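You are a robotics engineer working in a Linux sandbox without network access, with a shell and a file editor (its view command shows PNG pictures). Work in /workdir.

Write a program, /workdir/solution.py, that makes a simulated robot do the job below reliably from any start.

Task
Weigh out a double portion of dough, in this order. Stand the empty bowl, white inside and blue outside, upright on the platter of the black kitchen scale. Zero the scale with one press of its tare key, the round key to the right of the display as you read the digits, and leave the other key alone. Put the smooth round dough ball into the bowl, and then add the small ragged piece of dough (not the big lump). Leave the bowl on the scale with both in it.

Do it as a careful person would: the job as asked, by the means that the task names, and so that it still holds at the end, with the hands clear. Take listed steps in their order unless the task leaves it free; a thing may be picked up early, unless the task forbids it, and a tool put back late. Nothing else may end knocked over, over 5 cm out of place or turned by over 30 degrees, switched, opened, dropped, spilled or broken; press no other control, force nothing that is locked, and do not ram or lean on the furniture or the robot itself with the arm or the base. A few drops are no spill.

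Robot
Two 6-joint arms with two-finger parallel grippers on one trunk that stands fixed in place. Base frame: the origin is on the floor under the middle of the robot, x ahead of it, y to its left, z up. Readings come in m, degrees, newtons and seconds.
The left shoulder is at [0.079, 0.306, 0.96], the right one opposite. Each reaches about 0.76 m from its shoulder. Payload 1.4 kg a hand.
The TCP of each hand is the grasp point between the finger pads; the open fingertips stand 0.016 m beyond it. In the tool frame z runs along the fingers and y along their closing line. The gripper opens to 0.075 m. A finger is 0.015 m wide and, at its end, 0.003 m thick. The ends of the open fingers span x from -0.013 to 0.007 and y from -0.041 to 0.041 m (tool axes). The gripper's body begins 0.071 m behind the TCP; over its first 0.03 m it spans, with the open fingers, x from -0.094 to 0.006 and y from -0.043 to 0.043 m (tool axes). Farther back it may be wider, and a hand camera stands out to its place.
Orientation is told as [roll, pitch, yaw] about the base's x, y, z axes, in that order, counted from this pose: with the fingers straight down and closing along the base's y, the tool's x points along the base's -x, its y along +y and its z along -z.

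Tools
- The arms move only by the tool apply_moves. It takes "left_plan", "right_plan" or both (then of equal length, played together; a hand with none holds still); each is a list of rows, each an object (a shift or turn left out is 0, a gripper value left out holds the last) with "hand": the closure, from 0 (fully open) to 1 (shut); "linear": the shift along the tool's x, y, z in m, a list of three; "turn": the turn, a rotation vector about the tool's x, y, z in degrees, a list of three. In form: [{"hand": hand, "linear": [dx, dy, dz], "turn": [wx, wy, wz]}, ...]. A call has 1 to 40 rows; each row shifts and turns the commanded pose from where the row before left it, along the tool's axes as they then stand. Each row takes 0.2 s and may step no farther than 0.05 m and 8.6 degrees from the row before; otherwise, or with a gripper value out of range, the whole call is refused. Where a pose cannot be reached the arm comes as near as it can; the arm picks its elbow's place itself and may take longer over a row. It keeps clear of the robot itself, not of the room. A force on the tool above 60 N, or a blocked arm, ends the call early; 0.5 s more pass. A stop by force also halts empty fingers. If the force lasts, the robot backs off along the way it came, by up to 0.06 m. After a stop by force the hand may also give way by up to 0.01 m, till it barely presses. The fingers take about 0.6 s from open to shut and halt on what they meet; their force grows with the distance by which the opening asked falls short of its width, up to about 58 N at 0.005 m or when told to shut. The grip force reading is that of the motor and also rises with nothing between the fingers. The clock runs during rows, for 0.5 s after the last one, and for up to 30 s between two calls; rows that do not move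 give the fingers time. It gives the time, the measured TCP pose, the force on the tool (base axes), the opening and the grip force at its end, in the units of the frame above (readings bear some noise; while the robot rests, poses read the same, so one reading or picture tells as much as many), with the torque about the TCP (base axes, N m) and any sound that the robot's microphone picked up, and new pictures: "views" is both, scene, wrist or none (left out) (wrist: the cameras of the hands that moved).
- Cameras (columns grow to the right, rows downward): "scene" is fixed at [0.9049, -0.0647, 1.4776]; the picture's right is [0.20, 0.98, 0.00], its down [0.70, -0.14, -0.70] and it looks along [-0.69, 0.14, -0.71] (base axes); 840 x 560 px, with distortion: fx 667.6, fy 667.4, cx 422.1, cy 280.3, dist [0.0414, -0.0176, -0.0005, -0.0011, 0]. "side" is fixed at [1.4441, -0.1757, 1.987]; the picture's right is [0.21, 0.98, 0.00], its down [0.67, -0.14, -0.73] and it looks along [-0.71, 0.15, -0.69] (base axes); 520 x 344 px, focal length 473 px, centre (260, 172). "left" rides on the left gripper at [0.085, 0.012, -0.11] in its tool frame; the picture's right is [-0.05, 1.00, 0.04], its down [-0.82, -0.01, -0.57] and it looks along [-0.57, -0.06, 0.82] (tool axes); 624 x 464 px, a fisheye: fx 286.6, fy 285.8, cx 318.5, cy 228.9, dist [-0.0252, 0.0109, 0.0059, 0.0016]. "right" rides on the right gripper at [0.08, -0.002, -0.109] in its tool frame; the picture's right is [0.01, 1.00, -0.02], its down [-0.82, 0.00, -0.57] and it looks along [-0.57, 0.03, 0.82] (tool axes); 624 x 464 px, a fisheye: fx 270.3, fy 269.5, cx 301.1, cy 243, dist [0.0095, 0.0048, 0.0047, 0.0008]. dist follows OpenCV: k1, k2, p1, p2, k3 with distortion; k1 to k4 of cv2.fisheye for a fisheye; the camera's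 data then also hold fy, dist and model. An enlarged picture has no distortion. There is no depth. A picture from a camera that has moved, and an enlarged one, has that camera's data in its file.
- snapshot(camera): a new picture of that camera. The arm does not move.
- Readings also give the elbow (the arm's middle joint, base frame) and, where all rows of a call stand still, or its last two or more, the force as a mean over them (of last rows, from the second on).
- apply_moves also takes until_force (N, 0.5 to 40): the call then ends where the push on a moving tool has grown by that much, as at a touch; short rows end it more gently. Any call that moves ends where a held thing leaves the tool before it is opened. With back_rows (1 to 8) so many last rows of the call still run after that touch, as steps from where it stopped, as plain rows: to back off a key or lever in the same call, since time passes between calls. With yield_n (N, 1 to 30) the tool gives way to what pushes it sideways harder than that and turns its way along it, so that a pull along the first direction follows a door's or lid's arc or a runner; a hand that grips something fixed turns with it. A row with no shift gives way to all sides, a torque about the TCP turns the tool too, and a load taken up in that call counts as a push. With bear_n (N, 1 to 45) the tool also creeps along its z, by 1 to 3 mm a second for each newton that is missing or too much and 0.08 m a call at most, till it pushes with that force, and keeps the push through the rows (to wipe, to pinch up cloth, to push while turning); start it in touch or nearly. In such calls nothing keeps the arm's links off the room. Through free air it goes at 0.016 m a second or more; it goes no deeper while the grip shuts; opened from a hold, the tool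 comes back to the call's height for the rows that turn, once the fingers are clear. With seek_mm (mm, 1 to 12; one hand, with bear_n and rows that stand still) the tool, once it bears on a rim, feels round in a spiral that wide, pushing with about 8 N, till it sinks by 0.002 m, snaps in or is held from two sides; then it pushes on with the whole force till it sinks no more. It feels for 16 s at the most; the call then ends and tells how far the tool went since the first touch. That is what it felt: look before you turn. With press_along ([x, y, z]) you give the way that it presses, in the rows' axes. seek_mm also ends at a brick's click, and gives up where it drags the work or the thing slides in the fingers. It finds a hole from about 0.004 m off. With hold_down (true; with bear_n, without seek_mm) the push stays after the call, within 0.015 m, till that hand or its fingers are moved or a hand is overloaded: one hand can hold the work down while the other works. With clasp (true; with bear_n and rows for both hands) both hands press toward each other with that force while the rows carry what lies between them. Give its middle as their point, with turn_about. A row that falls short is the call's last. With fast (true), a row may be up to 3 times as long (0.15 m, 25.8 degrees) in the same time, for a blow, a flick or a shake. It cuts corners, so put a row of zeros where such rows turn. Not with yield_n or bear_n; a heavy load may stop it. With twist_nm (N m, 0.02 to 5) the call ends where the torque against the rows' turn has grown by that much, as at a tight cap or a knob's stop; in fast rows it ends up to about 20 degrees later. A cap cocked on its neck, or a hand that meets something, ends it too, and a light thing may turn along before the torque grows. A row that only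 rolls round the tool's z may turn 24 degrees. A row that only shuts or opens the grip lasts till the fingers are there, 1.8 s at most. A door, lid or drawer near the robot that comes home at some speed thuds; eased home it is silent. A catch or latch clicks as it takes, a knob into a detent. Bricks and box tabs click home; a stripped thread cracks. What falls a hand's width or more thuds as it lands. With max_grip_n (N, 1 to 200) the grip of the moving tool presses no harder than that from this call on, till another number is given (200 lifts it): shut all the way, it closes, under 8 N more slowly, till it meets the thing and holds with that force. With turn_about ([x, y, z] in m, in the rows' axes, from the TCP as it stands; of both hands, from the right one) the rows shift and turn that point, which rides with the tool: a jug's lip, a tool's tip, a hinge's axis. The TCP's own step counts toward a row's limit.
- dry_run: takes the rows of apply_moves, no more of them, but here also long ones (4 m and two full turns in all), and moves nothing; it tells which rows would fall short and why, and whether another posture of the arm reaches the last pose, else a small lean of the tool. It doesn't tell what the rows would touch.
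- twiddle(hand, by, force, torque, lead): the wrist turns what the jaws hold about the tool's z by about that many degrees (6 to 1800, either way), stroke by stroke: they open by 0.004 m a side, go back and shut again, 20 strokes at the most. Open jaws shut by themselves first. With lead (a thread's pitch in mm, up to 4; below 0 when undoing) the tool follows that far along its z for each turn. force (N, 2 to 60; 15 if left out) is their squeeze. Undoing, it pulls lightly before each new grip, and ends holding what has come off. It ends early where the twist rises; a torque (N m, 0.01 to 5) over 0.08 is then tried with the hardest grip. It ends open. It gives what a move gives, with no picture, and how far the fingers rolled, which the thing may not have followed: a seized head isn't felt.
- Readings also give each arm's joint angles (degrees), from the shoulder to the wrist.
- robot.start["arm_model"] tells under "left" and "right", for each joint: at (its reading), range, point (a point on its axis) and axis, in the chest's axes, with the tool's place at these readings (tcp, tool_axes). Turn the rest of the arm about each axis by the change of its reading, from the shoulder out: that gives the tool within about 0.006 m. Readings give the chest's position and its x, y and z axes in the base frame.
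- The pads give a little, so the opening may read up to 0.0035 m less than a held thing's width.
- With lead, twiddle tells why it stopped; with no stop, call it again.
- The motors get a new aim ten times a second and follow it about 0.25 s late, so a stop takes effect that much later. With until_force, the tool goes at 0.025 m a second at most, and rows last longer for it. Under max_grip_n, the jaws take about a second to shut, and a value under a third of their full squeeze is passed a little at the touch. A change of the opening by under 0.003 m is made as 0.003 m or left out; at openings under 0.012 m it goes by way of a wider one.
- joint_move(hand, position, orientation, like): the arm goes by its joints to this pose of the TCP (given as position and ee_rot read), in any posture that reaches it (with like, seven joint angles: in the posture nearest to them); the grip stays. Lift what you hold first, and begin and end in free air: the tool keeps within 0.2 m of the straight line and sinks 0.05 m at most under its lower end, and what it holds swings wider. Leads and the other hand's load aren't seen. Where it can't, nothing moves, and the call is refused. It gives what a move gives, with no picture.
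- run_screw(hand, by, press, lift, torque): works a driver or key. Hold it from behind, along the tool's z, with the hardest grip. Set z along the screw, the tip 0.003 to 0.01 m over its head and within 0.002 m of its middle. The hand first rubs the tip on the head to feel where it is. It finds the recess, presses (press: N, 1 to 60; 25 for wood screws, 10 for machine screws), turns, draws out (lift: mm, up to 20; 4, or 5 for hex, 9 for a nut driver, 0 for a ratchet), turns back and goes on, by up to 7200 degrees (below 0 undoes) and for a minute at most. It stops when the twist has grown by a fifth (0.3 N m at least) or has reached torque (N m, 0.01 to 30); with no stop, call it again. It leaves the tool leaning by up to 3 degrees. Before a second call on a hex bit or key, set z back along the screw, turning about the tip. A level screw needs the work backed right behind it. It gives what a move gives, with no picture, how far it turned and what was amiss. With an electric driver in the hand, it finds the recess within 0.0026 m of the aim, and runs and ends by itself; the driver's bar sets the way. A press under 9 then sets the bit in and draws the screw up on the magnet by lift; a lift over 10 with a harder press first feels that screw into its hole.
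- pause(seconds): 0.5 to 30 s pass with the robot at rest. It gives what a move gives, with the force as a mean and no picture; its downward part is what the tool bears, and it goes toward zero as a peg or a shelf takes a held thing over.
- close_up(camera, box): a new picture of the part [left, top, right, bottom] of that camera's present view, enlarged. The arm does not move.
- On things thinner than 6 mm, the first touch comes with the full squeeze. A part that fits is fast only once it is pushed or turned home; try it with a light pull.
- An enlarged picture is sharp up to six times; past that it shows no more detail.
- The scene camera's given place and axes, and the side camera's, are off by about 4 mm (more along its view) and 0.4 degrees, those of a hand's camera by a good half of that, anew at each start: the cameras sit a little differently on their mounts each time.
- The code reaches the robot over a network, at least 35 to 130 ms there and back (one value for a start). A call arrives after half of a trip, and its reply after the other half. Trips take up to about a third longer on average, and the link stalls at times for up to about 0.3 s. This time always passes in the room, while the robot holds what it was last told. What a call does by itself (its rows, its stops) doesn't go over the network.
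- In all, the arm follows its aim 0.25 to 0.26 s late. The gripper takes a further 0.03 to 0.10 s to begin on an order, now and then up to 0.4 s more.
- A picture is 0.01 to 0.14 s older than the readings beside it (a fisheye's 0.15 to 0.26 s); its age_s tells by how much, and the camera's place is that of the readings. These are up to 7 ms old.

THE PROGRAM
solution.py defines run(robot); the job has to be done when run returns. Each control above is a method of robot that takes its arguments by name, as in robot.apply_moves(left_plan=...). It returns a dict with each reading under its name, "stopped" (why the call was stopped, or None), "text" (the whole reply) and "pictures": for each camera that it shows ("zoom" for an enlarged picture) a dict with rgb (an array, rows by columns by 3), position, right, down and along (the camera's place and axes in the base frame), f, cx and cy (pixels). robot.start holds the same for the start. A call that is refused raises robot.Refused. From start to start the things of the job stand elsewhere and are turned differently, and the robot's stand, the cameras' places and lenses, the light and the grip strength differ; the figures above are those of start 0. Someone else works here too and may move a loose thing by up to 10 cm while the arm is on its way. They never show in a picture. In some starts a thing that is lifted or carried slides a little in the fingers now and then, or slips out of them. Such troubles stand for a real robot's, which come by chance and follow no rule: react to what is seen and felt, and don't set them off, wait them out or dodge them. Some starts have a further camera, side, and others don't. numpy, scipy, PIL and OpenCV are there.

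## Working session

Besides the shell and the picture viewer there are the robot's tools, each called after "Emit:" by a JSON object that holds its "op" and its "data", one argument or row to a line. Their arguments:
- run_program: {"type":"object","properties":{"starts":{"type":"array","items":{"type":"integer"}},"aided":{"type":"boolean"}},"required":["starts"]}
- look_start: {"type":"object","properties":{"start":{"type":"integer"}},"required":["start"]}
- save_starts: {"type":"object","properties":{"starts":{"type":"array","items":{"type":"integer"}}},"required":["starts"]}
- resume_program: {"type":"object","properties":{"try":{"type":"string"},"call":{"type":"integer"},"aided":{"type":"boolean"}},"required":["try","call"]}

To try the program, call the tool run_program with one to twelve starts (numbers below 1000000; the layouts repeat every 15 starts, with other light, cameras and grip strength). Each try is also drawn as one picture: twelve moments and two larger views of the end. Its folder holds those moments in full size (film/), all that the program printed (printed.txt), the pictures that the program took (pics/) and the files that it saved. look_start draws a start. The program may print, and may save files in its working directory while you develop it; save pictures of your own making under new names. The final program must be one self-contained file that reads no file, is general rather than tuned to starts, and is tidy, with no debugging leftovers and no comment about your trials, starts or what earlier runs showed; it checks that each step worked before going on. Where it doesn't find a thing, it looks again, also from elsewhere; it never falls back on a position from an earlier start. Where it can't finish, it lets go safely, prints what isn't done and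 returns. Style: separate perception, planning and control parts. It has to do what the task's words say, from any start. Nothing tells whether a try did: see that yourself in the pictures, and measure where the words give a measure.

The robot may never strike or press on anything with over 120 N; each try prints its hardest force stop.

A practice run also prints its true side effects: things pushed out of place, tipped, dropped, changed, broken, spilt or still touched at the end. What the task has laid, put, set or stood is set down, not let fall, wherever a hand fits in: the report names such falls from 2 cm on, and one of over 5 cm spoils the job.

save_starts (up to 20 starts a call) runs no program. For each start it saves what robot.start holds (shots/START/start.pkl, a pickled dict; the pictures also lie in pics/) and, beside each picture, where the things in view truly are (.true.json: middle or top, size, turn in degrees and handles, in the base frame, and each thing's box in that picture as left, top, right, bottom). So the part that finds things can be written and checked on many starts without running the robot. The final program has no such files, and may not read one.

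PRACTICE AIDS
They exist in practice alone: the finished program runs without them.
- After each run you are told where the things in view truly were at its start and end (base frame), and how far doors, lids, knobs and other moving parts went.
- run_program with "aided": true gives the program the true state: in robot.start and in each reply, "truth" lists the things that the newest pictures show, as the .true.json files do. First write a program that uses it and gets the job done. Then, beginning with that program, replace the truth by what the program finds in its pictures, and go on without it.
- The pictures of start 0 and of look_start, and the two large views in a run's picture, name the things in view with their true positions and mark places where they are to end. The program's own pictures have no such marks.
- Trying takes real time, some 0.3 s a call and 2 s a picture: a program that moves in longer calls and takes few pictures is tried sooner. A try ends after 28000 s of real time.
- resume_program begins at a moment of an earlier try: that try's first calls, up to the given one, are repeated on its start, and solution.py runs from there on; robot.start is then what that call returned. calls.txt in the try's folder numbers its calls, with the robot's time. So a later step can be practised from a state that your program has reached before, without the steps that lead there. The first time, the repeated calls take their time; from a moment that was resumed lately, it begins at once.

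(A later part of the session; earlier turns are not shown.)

View /workdir/view/a.png

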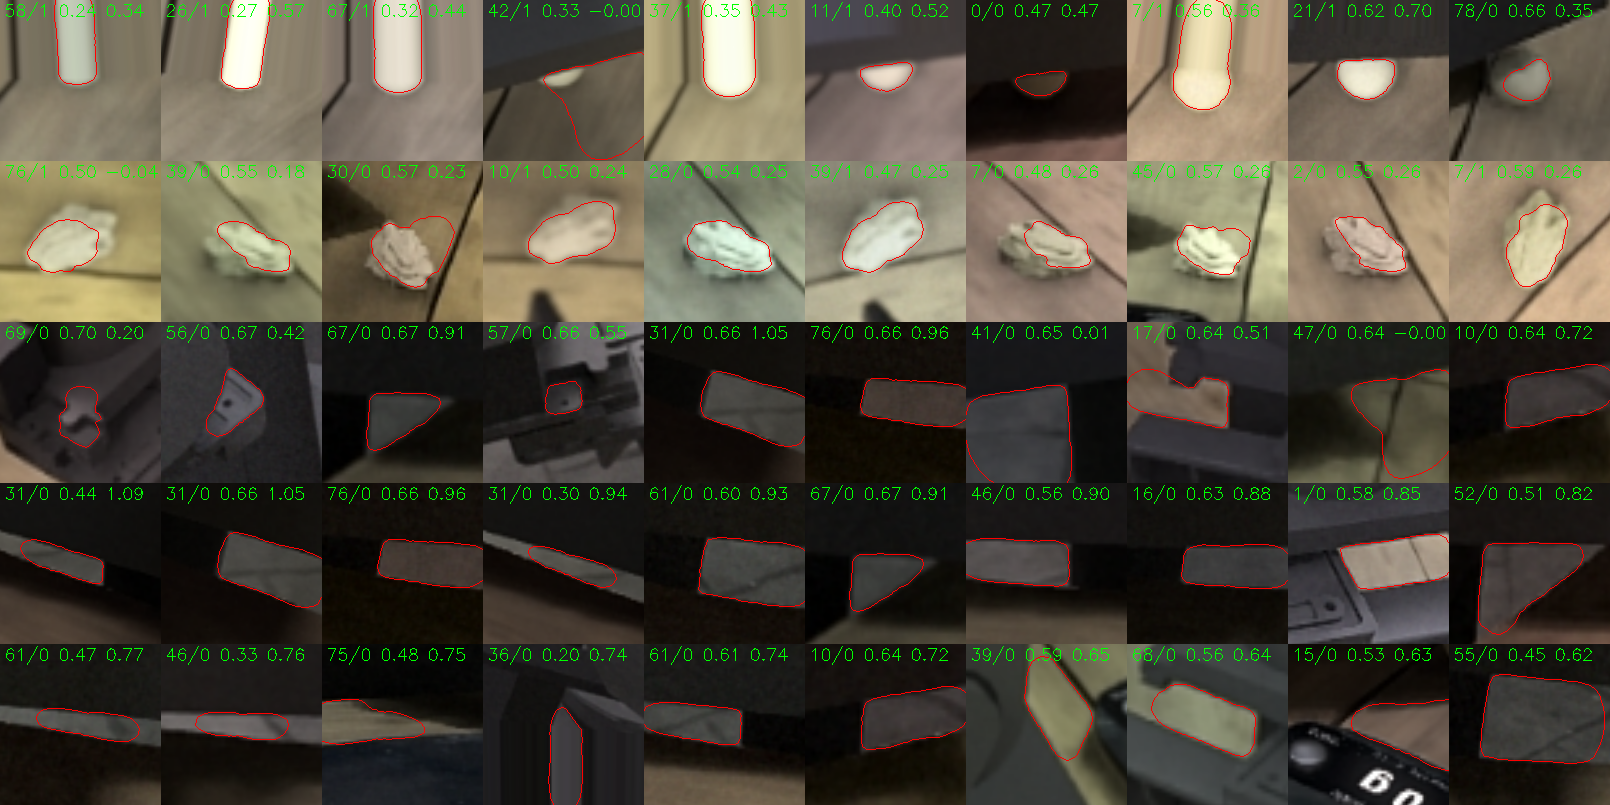

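```bash
cd /workdir; ls dev dev/parts runs; for f in dev/parts/*.py; do echo "#### $f"; cat $f; done
```

```text
dev:
all.py
cam0.py
cands.pkl
core0.py
e1.py
e2.py
e3.py
head.py
o0
o1
parts
sur0.pkl
sur1.pkl
t_c.py
t_col.py
t_col2.py
t_colr.py
t_det.py
t_reach.py
t_reg.py
t_sur.py
util.py

dev/parts:
00_head.py
10_geom.py
20_view.py
25_reg.py
30_things.py

runs:
002_start0
003_start18
004_start10
004_start14
004_start2
005_start10
005_start14
005_start2
006_start0
#### dev/parts/00_head.py
"""Weigh out a double portion of dough: bowl on the scale, tare, dough ball in, ragged piece in.

Perception finds the hands' true places by matching their pictures to the table's grain in the
scene picture, and the things by their shapes. Planning picks grasps and paths that keep the hand
clear of the robot's own beam and of the things. Control moves the soft arms and checks each step.
"""
import copy
import itertools
from dataclasses import dataclass

import cv2
import numpy as np
from scipy.linalg import block_diag
from scipy.optimize import least_squares
from scipy.spatial.transform import Rotation

# The robot: the beam that carries both arms, and the fingers (tool frame).
BEAM_LOW, BEAM_HIGH = np.array([-0.08, -0.43, 0.80]), np.array([0.16, 0.43, 0.86])
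FULL_GAP = 0.075
TIP_Z = 0.016

# Nominal sizes in m. The table's height is only the first guess of a measurement.
TABLE_GUESS = 0.72
BOWL_RADIUS, BOWL_HEIGHT, BOWL_FLOOR, BOWL_FOOT = 0.0745, 0.068, 0.011, 0.033
SCALE_HALF = np.array([0.080, 0.106])
DISPLAY_TO_MIDDLE, DISPLAY_TO_PLATTER = 0.075, 0.103
PLATTER_HEIGHT, KEY_HEIGHT, KEY_RADIUS, KEY_SIDE = 0.028, 0.022, 0.009, 0.047
BALL_RADIUS, PIECE_HEIGHT = 0.0125, 0.018


#### dev/parts/10_geom.py
# ---------------------------------------------------------------- geometry

UP = np.array([0.0, 0.0, 1.0])
FINGERS_DOWN = np.diag([-1.0, 1.0, -1.0])


def unit(v):
    v = np.asarray(v, float)
    return v / np.linalg.norm(v, axis=-1, keepdims=True)


def norm(v):
    return np.linalg.norm(v, axis=-1)


def rot(axis, angle):
    """Rotation matrices about coordinate axis 0, 1 or 2."""
    angle = np.asarray(angle, float)
    i, j = (axis + 1) % 3, (axis + 2) % 3
    R = np.zeros(angle.shape + (3, 3))
    R[..., axis, axis] = 1
    R[..., i, i] = R[..., j, j] = np.cos(angle)
    R[..., j, i] = np.sin(angle)
    R[..., i, j] = -np.sin(angle)
    return R


def turn(vector):
    return Rotation.from_rotvec(vector).as_matrix()


def turn_of(R):
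    return Rotation.from_matrix(R).as_rotvec()


def heading(angle):
    """Level unit vectors at these compass angles."""
    angle = np.asarray(angle, float)
    return np.stack([np.cos(angle), np.sin(angle), np.zeros_like(angle)], -1)


#### dev/parts/20_view.py
# ---------------------------------------------------------------- perception

def blur(image, sigma):
    return cv2.GaussianBlur(np.asarray(image, np.float32), (0, 0), sigma)


def disc(radius):
    return cv2.getStructuringElement(cv2.MORPH_ELLIPSE, (2 * int(radius) + 1,) * 2)


class View:
    """A picture together with its camera's lens and place."""

    def __init__(self, picture):
        self.rgb = np.asarray(picture["rgb"], np.float32)
        self.p = np.array(picture["position"], float)
        u, _, vt = np.linalg.svd(np.array([picture[k] for k in ("right", "down", "along")], float).T)
        self.R = u @ vt
        self.focal = np.array([picture["f"], picture.get("fy", picture["f"])], float)
        self.centre = np.array([picture["cx"], picture["cy"]], float) - 0.5
        self.fisheye = picture.get("model") == "fisheye"
        self.dist = np.array(picture.get("dist", np.zeros(5)), float)
        self.size = np.array(self.rgb.shape[1::-1])
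        self.free = np.ones(self.rgb.shape[:2], np.uint8)  # 0 where the robot blocks the view
        self.pivot = self.p  # the point whose place is best known: of a hand's camera, the TCP

    def shift(self, change):
        self.p, self.R = self.p + change[:3], turn(change[3:]) @ self.R

    def project(self, points):
        c = (np.asarray(points, float) - self.p) @ self.R
        k = self.dist
        if self.fisheye:
            r = norm(c[..., :2]) + 1e-12
            t = np.arctan2(r, c[..., 2])
            t2 = t * t
            n = c[..., :2] * (t * (1 + t2 * (k[0] + t2 * (k[1] + t2 * (k[2] + t2 * k[3])))) / r)[..., None]
            seen = t < 1.12
        else:
            n = c[..., :2] / np.maximum(c[..., 2:], 1e-6)
            r2 = (n * n).sum(-1, keepdims=True)
            seen = r2[..., 0] < (1.5 if k.any() else 30.0)
            tangential = k[[3, 2]]
            n = n * (1 + r2 * (k[0] + r2 * (k[1] + r2 * k[4])) + 2 * (n @ tangential)[..., None]) + r2 * tangential
        return np.where(seen[..., None], n * self.focal + self.centre, -1e4)

    def rays(self, pixels):
        n = ((np.asarray(pixels, float) - self.centre) / self.focal).reshape(-1, 1, 2)
        undistort = cv2.fisheye.undistortPoints if self.fisheye else cv2.undistortPoints
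        n = undistort(n, np.eye(3), self.dist).reshape(-1, 2)
        return unit(np.c_[n, np.ones(len(n))] @ self.R.T)

    def sample(self, points):
        """The colours at a 2-D array of points, and whether each is in view."""
        uv = self.project(points).astype(np.float32)
        rgb = cv2.remap(self.rgb, uv, None, cv2.INTER_LINEAR, borderMode=cv2.BORDER_REPLICATE)
        seen = cv2.remap(self.free, uv, None, cv2.INTER_NEAREST) > 0
        return rgb, seen & ~self.behind_beam(points)

    def behind_beam(self, points):
        way = np.asarray(points, float) - self.p + 1e-9
        a, b = (BEAM_LOW - self.p) / way, (BEAM_HIGH - self.p) / way
        return np.maximum(np.minimum(a, b).max(-1), 0) < np.minimum(np.maximum(a, b).min(-1), 1)

    def at_height(self, points, z):
        """Where the lines of sight through these points have the height z."""
        way = np.asarray(points, float) - self.p
        return self.p + way * ((z - self.p[2]) / way[..., 2])[..., None]


def level_grid(centre, half, step):
    """A square of points on the level plane through centre; rows run along y, columns along x."""
    t = np.arange(-round(half / step), round(half / step) + 1) * step
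    x, y = np.meshgrid(t, t)
    return np.asarray(centre, float) + np.stack([x, y, np.zeros_like(x)], -1)


#### dev/parts/25_reg.py
def grain(view, grid):
    """The pattern of the table's top on a level grid, freed of the lighting, and where it is seen."""
    rgb, seen = view.sample(grid)
    if not seen.any():
        return np.zeros(seen.shape, np.float32), np.zeros(seen.shape, np.float32)
    grey = rgb.mean(-1)
    step = grid[0, 1, 0] - grid[0, 0, 0]
    tone = cv2.medianBlur(grey.astype(np.uint8), 2 * int(0.02 / step) + 1)
    seen &= tone > 0.45 * np.percentile(grey[seen], 85)
    inside = cv2.erode(seen.astype(np.uint8), disc(2)).astype(np.float32)
    level = np.log(grey + 25) * inside
    detail = (blur(level, 1) / (blur(inside, 1) + 1e-4) - blur(level, 4) / (blur(inside, 4) + 1e-4)) * inside
    return detail / np.sqrt(blur(detail ** 2, 4) + 0.008 ** 2), inside


def grid_flow(view, points):
    """How points of a level plane shift in x and y when the camera shifts and turns: shape (..., 2, 6)."""
    way = points - view.p
    motion = np.concatenate([np.broadcast_to(np.eye(3), way.shape[:-1] + (3, 3)),
                             np.cross(np.eye(3), way[..., None, :])], -2)
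    slope = (way[..., :2] / way[..., 2:])[..., None, :]
    return np.swapaxes(motion[..., :2] - slope * motion[..., 2:], -1, -2)


class Table:
    """The table's grain in the scene picture: the map in which the hands' true places are found."""

    def __init__(self, scene):
        self.scene = scene
        self.z = TABLE_GUESS
        self.drift = np.zeros(7)  # corrections so far: the scene camera's shift and turn, the table's height
        self.prior = np.diag(1 / np.array([0.003] * 3 + [0.005] * 3 + [0.03]) ** 2)

    def adopt(self, picture):
        """A later picture of the scene camera, with that camera's corrected place."""
        view = View(picture)
        view.shift(self.drift[:6])
        return view

    def vote(self, view, span):
        """Turns the view by the rotation, up to span about each axis, on which most patches agree."""
        height = view.p[2] - self.z
        step, half, reach = max(0.002, height / 110), 10, 24
        grid = level_grid([*view.p[:2], self.z], min(2.5 * height, 0.55), step)
        mine, inside = grain(view, grid)
        theirs, known = grain(self.scene, grid)
        theirs = np.pad(theirs, reach)
        t = np.linspace(-span, span, 2 * int(span / 0.013) + 1)
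        turns = np.stack(np.meshgrid(t, t, t), -1).reshape(-1, 3)
        moves = np.c_[np.cross(turns, view.p - view.pivot), turns]
        votes = -0.1 * norm(turns)
        for i, j in itertools.product(range(half, len(grid) - half, half), repeat=2):
            patch = np.s_[i - half:i + half + 1, j - half:j + half + 1]
            if inside[patch].mean() > 0.7 and known[patch].any():
                around = theirs[i - half:i + half + 1 + 2 * reach, j - half:j + half + 1 + 2 * reach]
                match = cv2.matchTemplate(around, mine[patch], cv2.TM_CCORR) / mine[patch].size
                match = np.pad(cv2.dilate(np.maximum(match, 0) ** 2, np.ones((3, 3))), 1)
                shift = np.rint(grid_flow(view, grid[i, j]) @ moves.T / step).astype(int)
                column, row = np.clip(shift + reach + 1, 0, 2 * reach + 2)
                votes += match[row, column]
        view.shift(moves[votes.argmax()])

    def register(self, view, span, survey=False):
        """Moves a hand view to where its grain matches the map; gives the matched area and the place's covariance.

        With survey, the table's height and the scene camera's place are corrected as well."""
        first_p, first_R = view.p.copy(), view.R.copy()
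        at_tcp = np.eye(6)
        at_tcp[:3, 3:] = np.cross(np.eye(3), view.pivot - view.p).T
        prior = at_tcp.T @ np.diag(1 / np.array([0.004] * 3 + [0.06] * 3) ** 2) @ at_tcp
        if survey:
            prior = block_diag(prior, self.prior)
        self.vote(view, span)
        for step in [0.005] * 5 + [0.003] * 4 + [0.0018] * 3:
            height = view.p[2] - self.z
            grid = level_grid([*view.p[:2], self.z], min(2.5 * height, 0.45), step)
            (mine, inside), (theirs, known) = grain(view, grid), grain(self.scene, grid)
            match = 2 * blur(mine * theirs, 6) / (blur(mine ** 2 + theirs ** 2, 6) + 0.1) * inside * known
            used = match > 0.3
            points = grid[used]
            weight = 0.05 * np.minimum(2 * match[used] - 0.6, 1) ** 2
            weight /= 1 + (norm(points - view.p) ** 2 / height / 0.6) ** 2
            flow = grid_flow(view, points)
            drift = np.r_[view.p - first_p, turn_of(view.R @ first_R.T)]
            if survey:
                other = grid_flow(self.scene, points)
                flow = np.concatenate([flow, -other, (other - flow)[..., 2:3]], -1)
                drift = np.r_[drift, self.drift]
            gy, gx = np.gradient((mine + theirs) / 2 / step)
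            J = gx[used, None] * flow[:, 0] + gy[used, None] * flow[:, 1]
            information = J.T @ (J * weight[:, None]) + prior
            change = np.linalg.solve(information, J.T @ (weight * (mine - theirs)[used]) - prior @ drift)
            view.shift(change[:6])
            if survey:
                self.correct(change[6:])
        return (match > 0.55).sum() * step ** 2, np.linalg.inv(information[:6, :6])

    def correct(self, change):
        self.drift += change
        self.scene.shift(change[:6])
        self.z += change[6]


#### dev/parts/30_things.py
@dataclass
class Bowl:
    rim: np.ndarray  # the middle of the rim
    axis: np.ndarray
    radius: float
    score: float = 0.0

    @property
    def foot(self):
        return self.rim - BOWL_HEIGHT * self.axis


@dataclass
class Scale:
    display: np.ndarray  # the middle of the display, at the keys' height
    angle: float  # the heading in which the digits are read, from left to right
    score: float = 0.0
    key_score: float = 0.0  # how plainly the tare key itself was seen

    def point(self, right, back, up=0.0):
        return self.display + rot(2, self.angle) @ [right, back, up]

    @property
    def tare_key(self):
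        return self.point(KEY_SIDE, 0)

    @property
    def platter(self):
        return self.point(0, DISPLAY_TO_PLATTER, PLATTER_HEIGHT - KEY_HEIGHT)

    def covers(self, points, margin=0.0):
        local = (points - self.point(0, DISPLAY_TO_MIDDLE)) @ rot(2, self.angle)
        return (np.abs(local[..., :2]) < SCALE_HALF + margin).all(-1)


@dataclass
class Dough:
    kind: str  # "ball" or "piece"
    middle: np.ndarray
    angle: float  # the heading of its length
    length: float
    width: float
    score: float = 0.0


def edge_field(level, seen, sigma, floor):
    """Gradient directions, near unit length where the gradient is well above floor."""
    gy, gx = np.gradient(blur(level, sigma))
    scale = cv2.erode(seen.astype(np.uint8), disc(2)) / (np.hypot(gx, gy) + floor)
    return np.dstack([gx * scale, gy * scale]).astype(np.float32)


def ring_score(field, radius):
    """For each pixel, how much of a circle round it is the edge of something brighter inside (at most 1)."""
    t = np.arange(-int(radius) - 2, int(radius) + 3)
    x, y = np.meshgrid(t, t)
    r = np.hypot(x, y) + 1e-9
    band = np.maximum(0, 1 - np.abs(r - radius))
    return -sum(cv2.filter2D(field[..., k], -1, (band * c / r / band.sum()).astype(np.float32),
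                             borderType=cv2.BORDER_CONSTANT) for k, c in enumerate((x, y)))


def peaks(score, apart, floor, most):
    """Row and column of the highest local maxima."""
    score = score.astype(np.float32)
    found = np.argwhere((score >= cv2.dilate(score, np.ones((2 * apart + 1,) * 2))) & (score > floor))
    return sorted(map(tuple, found), key=lambda at: -score[at])[:most]


def circle_points(middle, axis, radius, count):
    """Points of a circle, and their outward directions."""
    u = unit(np.cross([0, 1, 0], axis))
    a = np.arange(count)[:, None] * 2 * np.pi / count
    outward = np.cos(a) * u + np.sin(a) * np.cross(axis, u)
    return middle + radius * outward, outward


def whiteness(rgb):
    return np.log(rgb.min(-1) + 20)


def fit_rim(view, bowl, held=False):
    """Fits the rim's circle to the edge of the white inside: a standing bowl's place and size, a held one's pose."""
    def model(x):
        if held:
            return Bowl(bowl.rim + x[:3], unit(bowl.axis + np.r_[x[3:], 0] / bowl.radius), bowl.radius)
        return Bowl(bowl.rim + np.r_[x[:2], 0], UP, bowl.radius + x[2])

    def misses(x, rays):
        b = model(x)
        hits = view.p + rays * ((b.rim - view.p) @ b.axis / (rays @ b.axis))[:, None]
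        return norm(hits - b.rim) - b.radius

    x = np.zeros(5 if held else 3)
    for reach in (0.016, 0.008, 0.004) if held else (0.008, 0.004):
        b = model(x)
        ring, outward = circle_points(b.rim, b.axis, b.radius, 120)
        strip = ring[:, None] + np.arange(-reach - 0.002, reach + 0.0021, 0.0005)[:, None] * outward[:, None]
        rgb, seen = view.sample(strip)
        fall = -np.gradient(blur(np.exp(whiteness(rgb)), 1.0), axis=1)[:, 4:-4]
        rows = np.flatnonzero(seen.all(1) & (fall.max(1) > 1.5))
        if len(rows) < 25:
            return None
        rays = unit(strip[rows, fall[rows].argmax(1) + 4] - view.p)
        x = least_squares(lambda x: np.r_[misses(x, rays), 0.1 * x], x, loss="cauchy", f_scale=0.0007,
                          x_scale=0.001).x
    b = model(x)
    b.score = (np.abs(misses(x, rays)) < 0.0015).sum() / max(seen.all(1).sum(), 60)
    return b


def blueness(view, bowl):
    """How much bluer than the inside the bowl's outside is on the side toward the camera."""
    toward = np.arctan2(*(view.p - bowl.rim)[1::-1])
    outward = heading(toward + np.linspace(-1.2, 1.2, 25))[:, None]
    depth = np.linspace(0.001, 0.02, 12)[:, None]
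    wall, seen = view.sample(bowl.rim + outward * (bowl.radius + 0.001 - 0.2 * depth) - depth * UP)
    inside = view.sample(bowl.rim - outward * 3 * depth)[0]
    tint = [np.log((rgb[..., 2] + 8) / (rgb[..., 0] + 8)) for rgb in (wall, inside)]
    return np.median(tint[0].max(1)[seen.any(1)]) - np.median(tint[1]) if seen.any() else 0.0


def find_bowl(view, stand_z, near, reach):
    """The upright bowl whose foot is at the height stand_z, within reach of near."""
    step = 0.003
    grid = level_grid([*near[:2], stand_z + BOWL_HEIGHT], reach + 0.09, step)
    rgb, seen = view.sample(grid)
    field = edge_field(whiteness(rgb), seen, 1.0, 0.04)
    score = np.max([ring_score(field, size * BOWL_RADIUS / step) for size in (0.95, 1.0, 1.05)], 0)
    score[norm((grid - near)[..., :2]) > reach] = 0
    for at in peaks(score, 8, 0.2, 4):
        bowl = fit_rim(view, Bowl(grid[at], UP, BOWL_RADIUS))
        if bowl and bowl.score > 0.6 and abs(bowl.radius / BOWL_RADIUS - 1) < 0.1:
            from_above = unit(view.p - bowl.rim)[2] > 0.85 or norm((view.p - bowl.rim)[:2]) < 0.15
            if from_above or blueness(view, bowl) > 0.15:
                return bowl
    return None


def scale_outline():
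    """Points of the scale's rounded outline, measured from its display, and their outward directions."""
    a = np.arange(56) * 2 * np.pi / 56
    c = np.stack([np.cos(a), np.sin(a)], -1)
    c /= (c ** 4).sum(-1, keepdims=True) ** 0.25
    return c * SCALE_HALF + [0, DISPLAY_TO_MIDDLE], unit(c ** 3 / SCALE_HALF)


def find_scale(view, table_z, near, reach):
    """The scale whose display is within reach of near: lit digits between two keys, at one end of a dark body."""
    step = 0.002
    grid = level_grid([*near[:2], table_z + KEY_HEIGHT], reach + 0.22, step)
    rgb, seen = view.sample(grid)
    level = np.log(rgb.mean(-1) + 15)
    strokes = blur(cv2.morphologyEx(level, cv2.MORPH_TOPHAT, disc(3)) * seen, 3.5)
    strokes[norm((grid - near)[..., :2]) > reach] = 0
    keys = cv2.dilate(ring_score(edge_field(level, seen, 0.8, 0.08), KEY_RADIUS / step), np.ones((3, 3)))
    field = edge_field(level, seen, 2.0, 0.04)
    outline, outward = scale_outline()
    angles = np.radians(np.arange(0, 360, 3))
    turns = rot(2, angles)[:, :2, :2].transpose(0, 2, 1)
    nudges = np.array(list(itertools.product(range(-4, 5), repeat=2)))
    best = None
    for peak in peaks(strokes, 8, 0.1, 10):
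        cells = np.array(peak) + nudges

        def values(image, offsets):
            at = cells[:, None, None] + np.rint(offsets @ turns / step).astype(int)[..., ::-1]
            return image[at[..., 0], at[..., 1]]

        score = ((values(field, outline) * (outward @ turns)).sum(-1).mean(-1)
                 + values(keys, np.array([[-KEY_SIDE, 0], [KEY_SIDE, 0]])).mean(-1)
                 + np.minimum(values(strokes, np.zeros((1, 2)))[..., 0], 0.5))
        i, k = np.unravel_index(score.argmax(), score.shape)
        if score[i, k] > (best.score if best else 0.75):
            best = Scale(grid[tuple(cells[i])], angles[k], score[i, k])
    return best and fit_keys(view, best)


def fit_keys(view, scale):
    """Sets the scale's place by the round edges of its two keys."""
    step = 0.0004
    found, scores = [], []
    for side in (-KEY_SIDE, KEY_SIDE):
        grid = level_grid(scale.point(side, 0), 0.02, step)
        rgb, seen = view.sample(grid)
        field = edge_field(np.log(rgb.mean(-1) + 60), seen, 1.5, 0.008)
        score = np.max([ring_score(field, size * KEY_RADIUS / step) for size in (0.9, 1.0, 1.1)], 0)
        score[norm(grid - scale.point(side, 0)) > 0.008] = 0
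        scores.append(score.max())
        found.append(grid.reshape(-1, 3)[score.argmax()])
    plain = [s > 0.4 for s in scores]
    angle, display = scale.angle, scale.display
    if all(plain) and abs(norm(found[1] - found[0]) / (2 * KEY_SIDE) - 1) < 0.08:
        angle = np.arctan2(*(found[1] - found[0])[1::-1])
    if plain[1]:
        display = found[1] - KEY_SIDE * heading(angle)
    elif plain[0]:
        display = found[0] + KEY_SIDE * heading(angle)
    return Scale(display, angle, scale.score, scores[1])


def facing_grid(view, middle, half, step):
    """A square of points round middle, at right angles to the line of sight."""
    along = unit(middle - view.p)
    right = unit(np.cross(view.R[:, 1], along))
    return middle + level_grid([0, 0, 0], half, step) @ np.array([right, np.cross(along, right), along])


def trace_outline(level, middle):
    """The closed line round middle along which the picture darkens most outward, and the darkening along it."""
    radii, count = np.arange(8, 68), 64
    ways = heading(np.arange(count) * 2 * np.pi / count)[:, :2]
    polar = cv2.remap(blur(level, 1.2), (middle + radii[:, None] * ways[:, None]).astype(np.float32), None,
                      cv2.INTER_LINEAR, borderMode=cv2.BORDER_REPLICATE)
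    ground = np.median(polar[:, -8:])
    bright = np.clip((polar - ground) / max(np.median(polar[:, :8]) - ground, 0.1), -0.1, 1)
    fall = -np.gradient(polar, axis=1)
    gain = np.minimum(fall, 0.08) / 0.08 + 0.5 * np.cumsum(bright - 0.4, axis=1)
    bend = 0.05 * (radii[:, None] - radii) ** 2
    total, back = np.zeros(len(radii)), []
    for k in range(3 * count):
        back.append((total - bend).argmax(1))
        total = (total - bend).max(1) + gain[k % count]
    path = [total.argmax()]
    for links in back[:0:-1]:
        path.append(links[path[-1]])
    path = np.array(path[::-1][count:2 * count])
    rows = np.arange(count)
    contrast = polar[rows, np.maximum(path - 5, 0)] - polar[rows, np.minimum(path + 5, len(radii) - 1)]
    return middle + radii[path, None] * ways, contrast


def examine_dough(view, spot, stand_z):
    """Tells whether the bright spot is the round ball, the ragged piece or neither."""
    step = 0.0005
    grid = facing_grid(view, spot, 0.04, step)
    rgb, seen = view.sample(grid)
    level = np.log(rgb[..., 1] + 8)
    field = edge_field(level, seen, 1.5, 0.015)
    sizes = BALL_RADIUS * np.linspace(0.88, 1.12, 7)
    rings = np.array([ring_score(field, size / step) for size in sizes]) * (norm(grid - spot) < 0.014)
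    k, i, j = np.unravel_index(rings.argmax(), rings.shape)
    middle = np.array([j, i], float) if rings.max() > 0.5 else np.full(2, len(grid) // 2, float)
    for _ in range(2):
        outline, contrast = trace_outline(level, middle)
        m = cv2.moments(outline.astype(np.float32))
        middle = np.array([m["m10"], m["m01"]]) / m["m00"]
    radius = np.sqrt(m["m00"] / np.pi) * step
    inner = cv2.erode(cv2.fillPoly(np.zeros(level.shape, np.uint8), [outline.astype(np.int32)], 1), disc(6)) > 0
    creases = cv2.morphologyEx(blur(level, 1.2), cv2.MORPH_BLACKHAT, disc(6))[inner].mean() if inner.any() else 0
    round_part = (np.abs(norm(outline - [j, i]) * step - sizes[k]) < 0.001).mean()
    edge = grid[0, 0] + outline @ np.array([grid[0, 1] - grid[0, 0], grid[1, 0] - grid[0, 0]])
    flat = view.at_height(edge, stand_z + PIECE_HEIGHT / 2)
    return dict(ring=rings.max(), size=sizes[k], round=round_part, radius=radius, creases=creases, c25=np.percentile(contrast, 25), c50=np.median(contrast),
                ball=view.at_height(grid[i, j], stand_z + BALL_RADIUS), flat=flat, rgb=rgb, outline=outline, dims=sorted(cv2.minAreaRect(outline.astype(np.float32))[1]))


def bright_spots(view, stand_z, near, reach, allowed):
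    """Places where something of a dough portion's size is brighter than all round it."""
    grid = level_grid([*near[:2], stand_z + 0.011], reach, 0.003)
    seen = view.sample(grid)[1] & allowed(grid) & (norm((grid - near)[..., :2]) < reach)
    uv = view.project(grid)
    per_metre = (view.focal[0] / (norm(grid - view.p) if view.fisheye else (grid - view.p) @ view.R[:, 2]))[..., None]
    level = blur(np.log(view.rgb[..., 1] + 8), 1.0)

    def ring(radius, count):
        ways = heading(np.arange(count) * 2 * np.pi / count)[:, :2]
        return np.sort([cv2.remap(level, (uv + radius * per_metre * way).astype(np.float32), None, cv2.INTER_LINEAR,
                                  borderMode=cv2.BORDER_REPLICATE) for way in ways], 0)

    score = ring(0.005, 6)[1:5].mean(0) - np.minimum(ring(0.018, 16)[-4], ring(0.029, 16)[-3])
    return [grid[at] for at in peaks(blur(score, 1.0) * seen, 7, 0.06, 12)]
```

```bash
cd /workdir/dev; for f in util.py core0.py head.py; do echo "#### $f"; cat $f; done
```

```text
#### util.py
import pickle, json, glob, numpy as np, cv2, os
def load(s):
    return pickle.load(open(f'/workdir/shots/{s}/start.pkl','rb'))
def truth(s):
    T={}
    for f in glob.glob(f'/workdir/shots/{s}/pics/*.true.json'):
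        for t in json.load(open(f))['things']: T.setdefault(t['name'],t)
    return T
def sheet(ims, cols, name, labels=None):
    h=max(i.shape[0] for i in ims); w=max(i.shape[1] for i in ims)
    rows=(len(ims)+cols-1)//cols
    S=np.zeros((rows*h,cols*w,3),np.uint8)
    for k,i in enumerate(ims):
        if i.ndim==2: i=np.dstack([i]*3)
        i=np.ascontiguousarray(i).copy()
        if labels is not None: cv2.putText(i,str(labels[k]),(4,16),0,0.55,(0,255,0),1)
        S[k//cols*h:k//cols*h+i.shape[0],k%cols*w:k%cols*w+i.shape[1]]=i
    cv2.imwrite('/workdir/view/'+name,S[...,::-1])
def rd(f): return cv2.imread(f)[...,::-1].copy()
def pic(run,name):
    d=glob.glob(f'/workdir/runs/{run}*')[0]
    p=json.load(open(f'{d}/pics/{name}.json')); p['rgb']=rd(f'{d}/pics/{name}.png'); return p
def gam(i,g=0.6): return (255*(i/255.)**g).astype(np.uint8)
def ltruth(s):
    T=truth(s)
    for k in range(s%15,80,15):
        for n,t in truth(k).items(): T.setdefault(n,t)
    return T
#### core0.py
import numpy as np, cv2, pickle
from scipy.spatial.transform import Rotation
DOWN=np.diag([-1.,1,-1])
def rot(axis,a):
    a=np.asarray(a,float); c,s=np.cos(a),np.sin(a)
    R=np.zeros(a.shape+(3,3)); i,j=(axis+1)%3,(axis+2)%3
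    R[...,axis,axis]=1; R[...,i,i]=c; R[...,j,j]=c; R[...,j,i]=s; R[...,i,j]=-s
    return R
class Kin:
    def __init__(s,hand):
        s.sg=-1 if hand=='left' else 1
        s.base=np.array([0.06,-0.3*s.sg,0.9601])
        s.L1,s.L2,s.L3,s.bend,s.off=0.264,0.25224,0.074,np.radians(13.76),0.02
        s.tool=np.array([0.044,0,0.1663])
        s.lo=np.radians([-148 if s.sg>0 else -173,-88,2,-88,-88,-118]); s.hi=np.radians([173 if s.sg>0 else 148,118,175,88,88,118])
    def from_reading(s,j):
        return np.radians([s.sg*j[0],j[1],j[3],j[4],s.sg*(j[5]-90),s.sg*j[6]])
    def fk(s,q):
        q=np.asarray(q,float); a1=q[...,1]; a2=a1+q[...,2]-s.bend; a3=a1+q[...,2]+q[...,3]
        r=s.off+s.L1*np.sin(a1)+s.L2*np.sin(a2)+s.L3*np.sin(a3); z=s.L1*np.cos(a1)+s.L2*np.cos(a2)+s.L3*np.cos(a3)
        W=s.base+np.stack([r*np.cos(q[...,0]),r*np.sin(q[...,0]),z],-1)
        R=rot(2,q[...,0])@rot(1,a3)@rot(0,q[...,4])@rot(2,q[...,5])
        return W+R@s.tool,R
    def ik(s,p,R):
        W=p-R@s.tool-s.base
        q0=np.arctan2(W[...,1],W[...,0]); M=rot(2,-q0)@R
        a3=np.arctan2(M[...,0,2],M[...,2,2])%(2*np.pi); q4=-np.arcsin(np.clip(M[...,1,2],-1,1)); q5=np.arctan2(M[...,1,0],M[...,1,1])
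        r=np.hypot(W[...,0],W[...,1])-s.off-s.L3*np.sin(a3); z=W[...,2]-s.L3*np.cos(a3)
        c=(r*r+z*z-s.L1**2-s.L2**2)/(2*s.L1*s.L2); e=np.arccos(np.clip(c,-1,1))
        a1=np.arctan2(r,z)-np.arctan2(s.L2*np.sin(e),s.L1+s.L2*np.cos(e)); q2=e+s.bend
        q=np.stack([q0,a1,q2,a3-a1-q2,q4,q5],-1)
        m=np.where(np.abs(c)<1,np.minimum(q-s.lo,s.hi-q).min(-1),-1)
        return q,m
def pose(r,h):
    return np.array(r[h+'_position']), Rotation.from_euler('xyz',r[h+'_ee_rot'],degrees=True).as_matrix()@DOWN
def row(a,b):
    return {'linear':(a[1].T@(b[0]-a[0])).tolist(),'turn':Rotation.from_matrix(a[1].T@b[1]).as_rotvec(degrees=True).tolist()}
class Arm:
    def __init__(s,robot,h):
        s.robot=robot;s.h=h;s.k=Kin(h);s.r=robot.start;s.qc=s.q()
    def pose(s): return pose(s.r,s.h)
    def q(s): return s.k.ik(*s.pose())[0]
    def rows(s,q1,step=0.03,ang=6):
        n=1
        while True:
            Q=s.qc+np.linspace(0,1,n+1)[:,None]*(q1-s.qc); P,R=s.k.fk(Q)
            rows=[row((P[i],R[i]),(P[i+1],R[i+1])) for i in range(n)]
            if max(np.linalg.norm(r['linear']) for r in rows)<=step and max(np.linalg.norm(r['turn']) for r in rows)<=ang: return rows
            n+=1
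    def goq(s,q1,hand=None,step=0.03,hold=0,**kw):
        rows=s.rows(q1,step)+[{} for _ in range(hold)]
        if hand is not None: rows[0]['hand']=hand
        for i in range(0,len(rows),40):
            s.r=s.robot.apply_moves(**{s.h+'_plan':rows[i:i+40]},**kw)
            if s.r['stopped'] or 'short' in s.r['text']: print('STOP',s.r['stopped'],[l for l in s.r['text'].split('\n') if 'short' in l])
        s.qc=q1.copy(); return s.r
    def go(s,p,R,**kw):
        q,m=s.k.ik(np.array(p,float),R); assert m>0,(np.degrees(q))
        return s.goq(q,**kw)
def ori(yaw=0,tilt=0,roll=0):
    return rot(2,np.radians(yaw))@rot(1,np.radians(tilt))@rot(0,np.radians(roll))@DOWN
#### head.py
import glob,sys
exec(compile(''.join(open(f).read() for f in sorted(glob.glob('/workdir/dev/parts/*.py'))),'/workdir/dev/all.py','exec'))
open('/workdir/dev/all.py','w').write(''.join(open(f).read() for f in sorted(glob.glob('/workdir/dev/parts/*.py'))))
cv2.setNumThreads(1)
from core0 import pose, Kin
from util import *
np.set_printoptions(suppress=True,linewidth=200,precision=4)
def mask_hand(v,P,R,gap):
    for s in (-1,1):
        g=gap/2
        pts=np.array([[x,s*(g+t),z] for x,z,T in [(.007,.016,.003),(-.005,.016,.003),(.007,-.062,.028),(-.09,-.062,.028),(-.09,-.05,.028),(.007,-.05,.028)] for t in (0,T)])
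        pts=np.concatenate([pts[:,None]*(1-t)+pts[None]*t for t in (0,.25,.5)]).reshape(-1,3)
        uv=v.project(P+pts@R.T); uv=uv[uv[:,0]>-5000]
        cv2.fillConvexPoly(v.free,cv2.convexHull(uv.astype(np.int32)),0)
    pts=np.array([[x,y,z] for x in (-.094,.006) for y in (-.06,.06) for z in (-.058,-.085,-.13)])
    uv=v.project(P+pts@R.T); uv=uv[uv[:,0]>-5000]
    cv2.fillConvexPoly(v.free,cv2.convexHull(uv.astype(np.int32)),0)
    v.free=cv2.erode(v.free,disc(8))
SUR={**pickle.load(open('/workdir/dev/sur0.pkl','rb')),**pickle.load(open('/workdir/dev/sur1.pkl','rb'))}
def views(s):
    S=load(s); z,dr,p,R=SUR[s]
    a=View(S['pictures']['scene']); a.shift(dr[:6])
    v=View(S['pictures']['left']); mask_hand(v,*pose(S,'left'),.075); v.p,v.R=p,R
    return z,a,v
```

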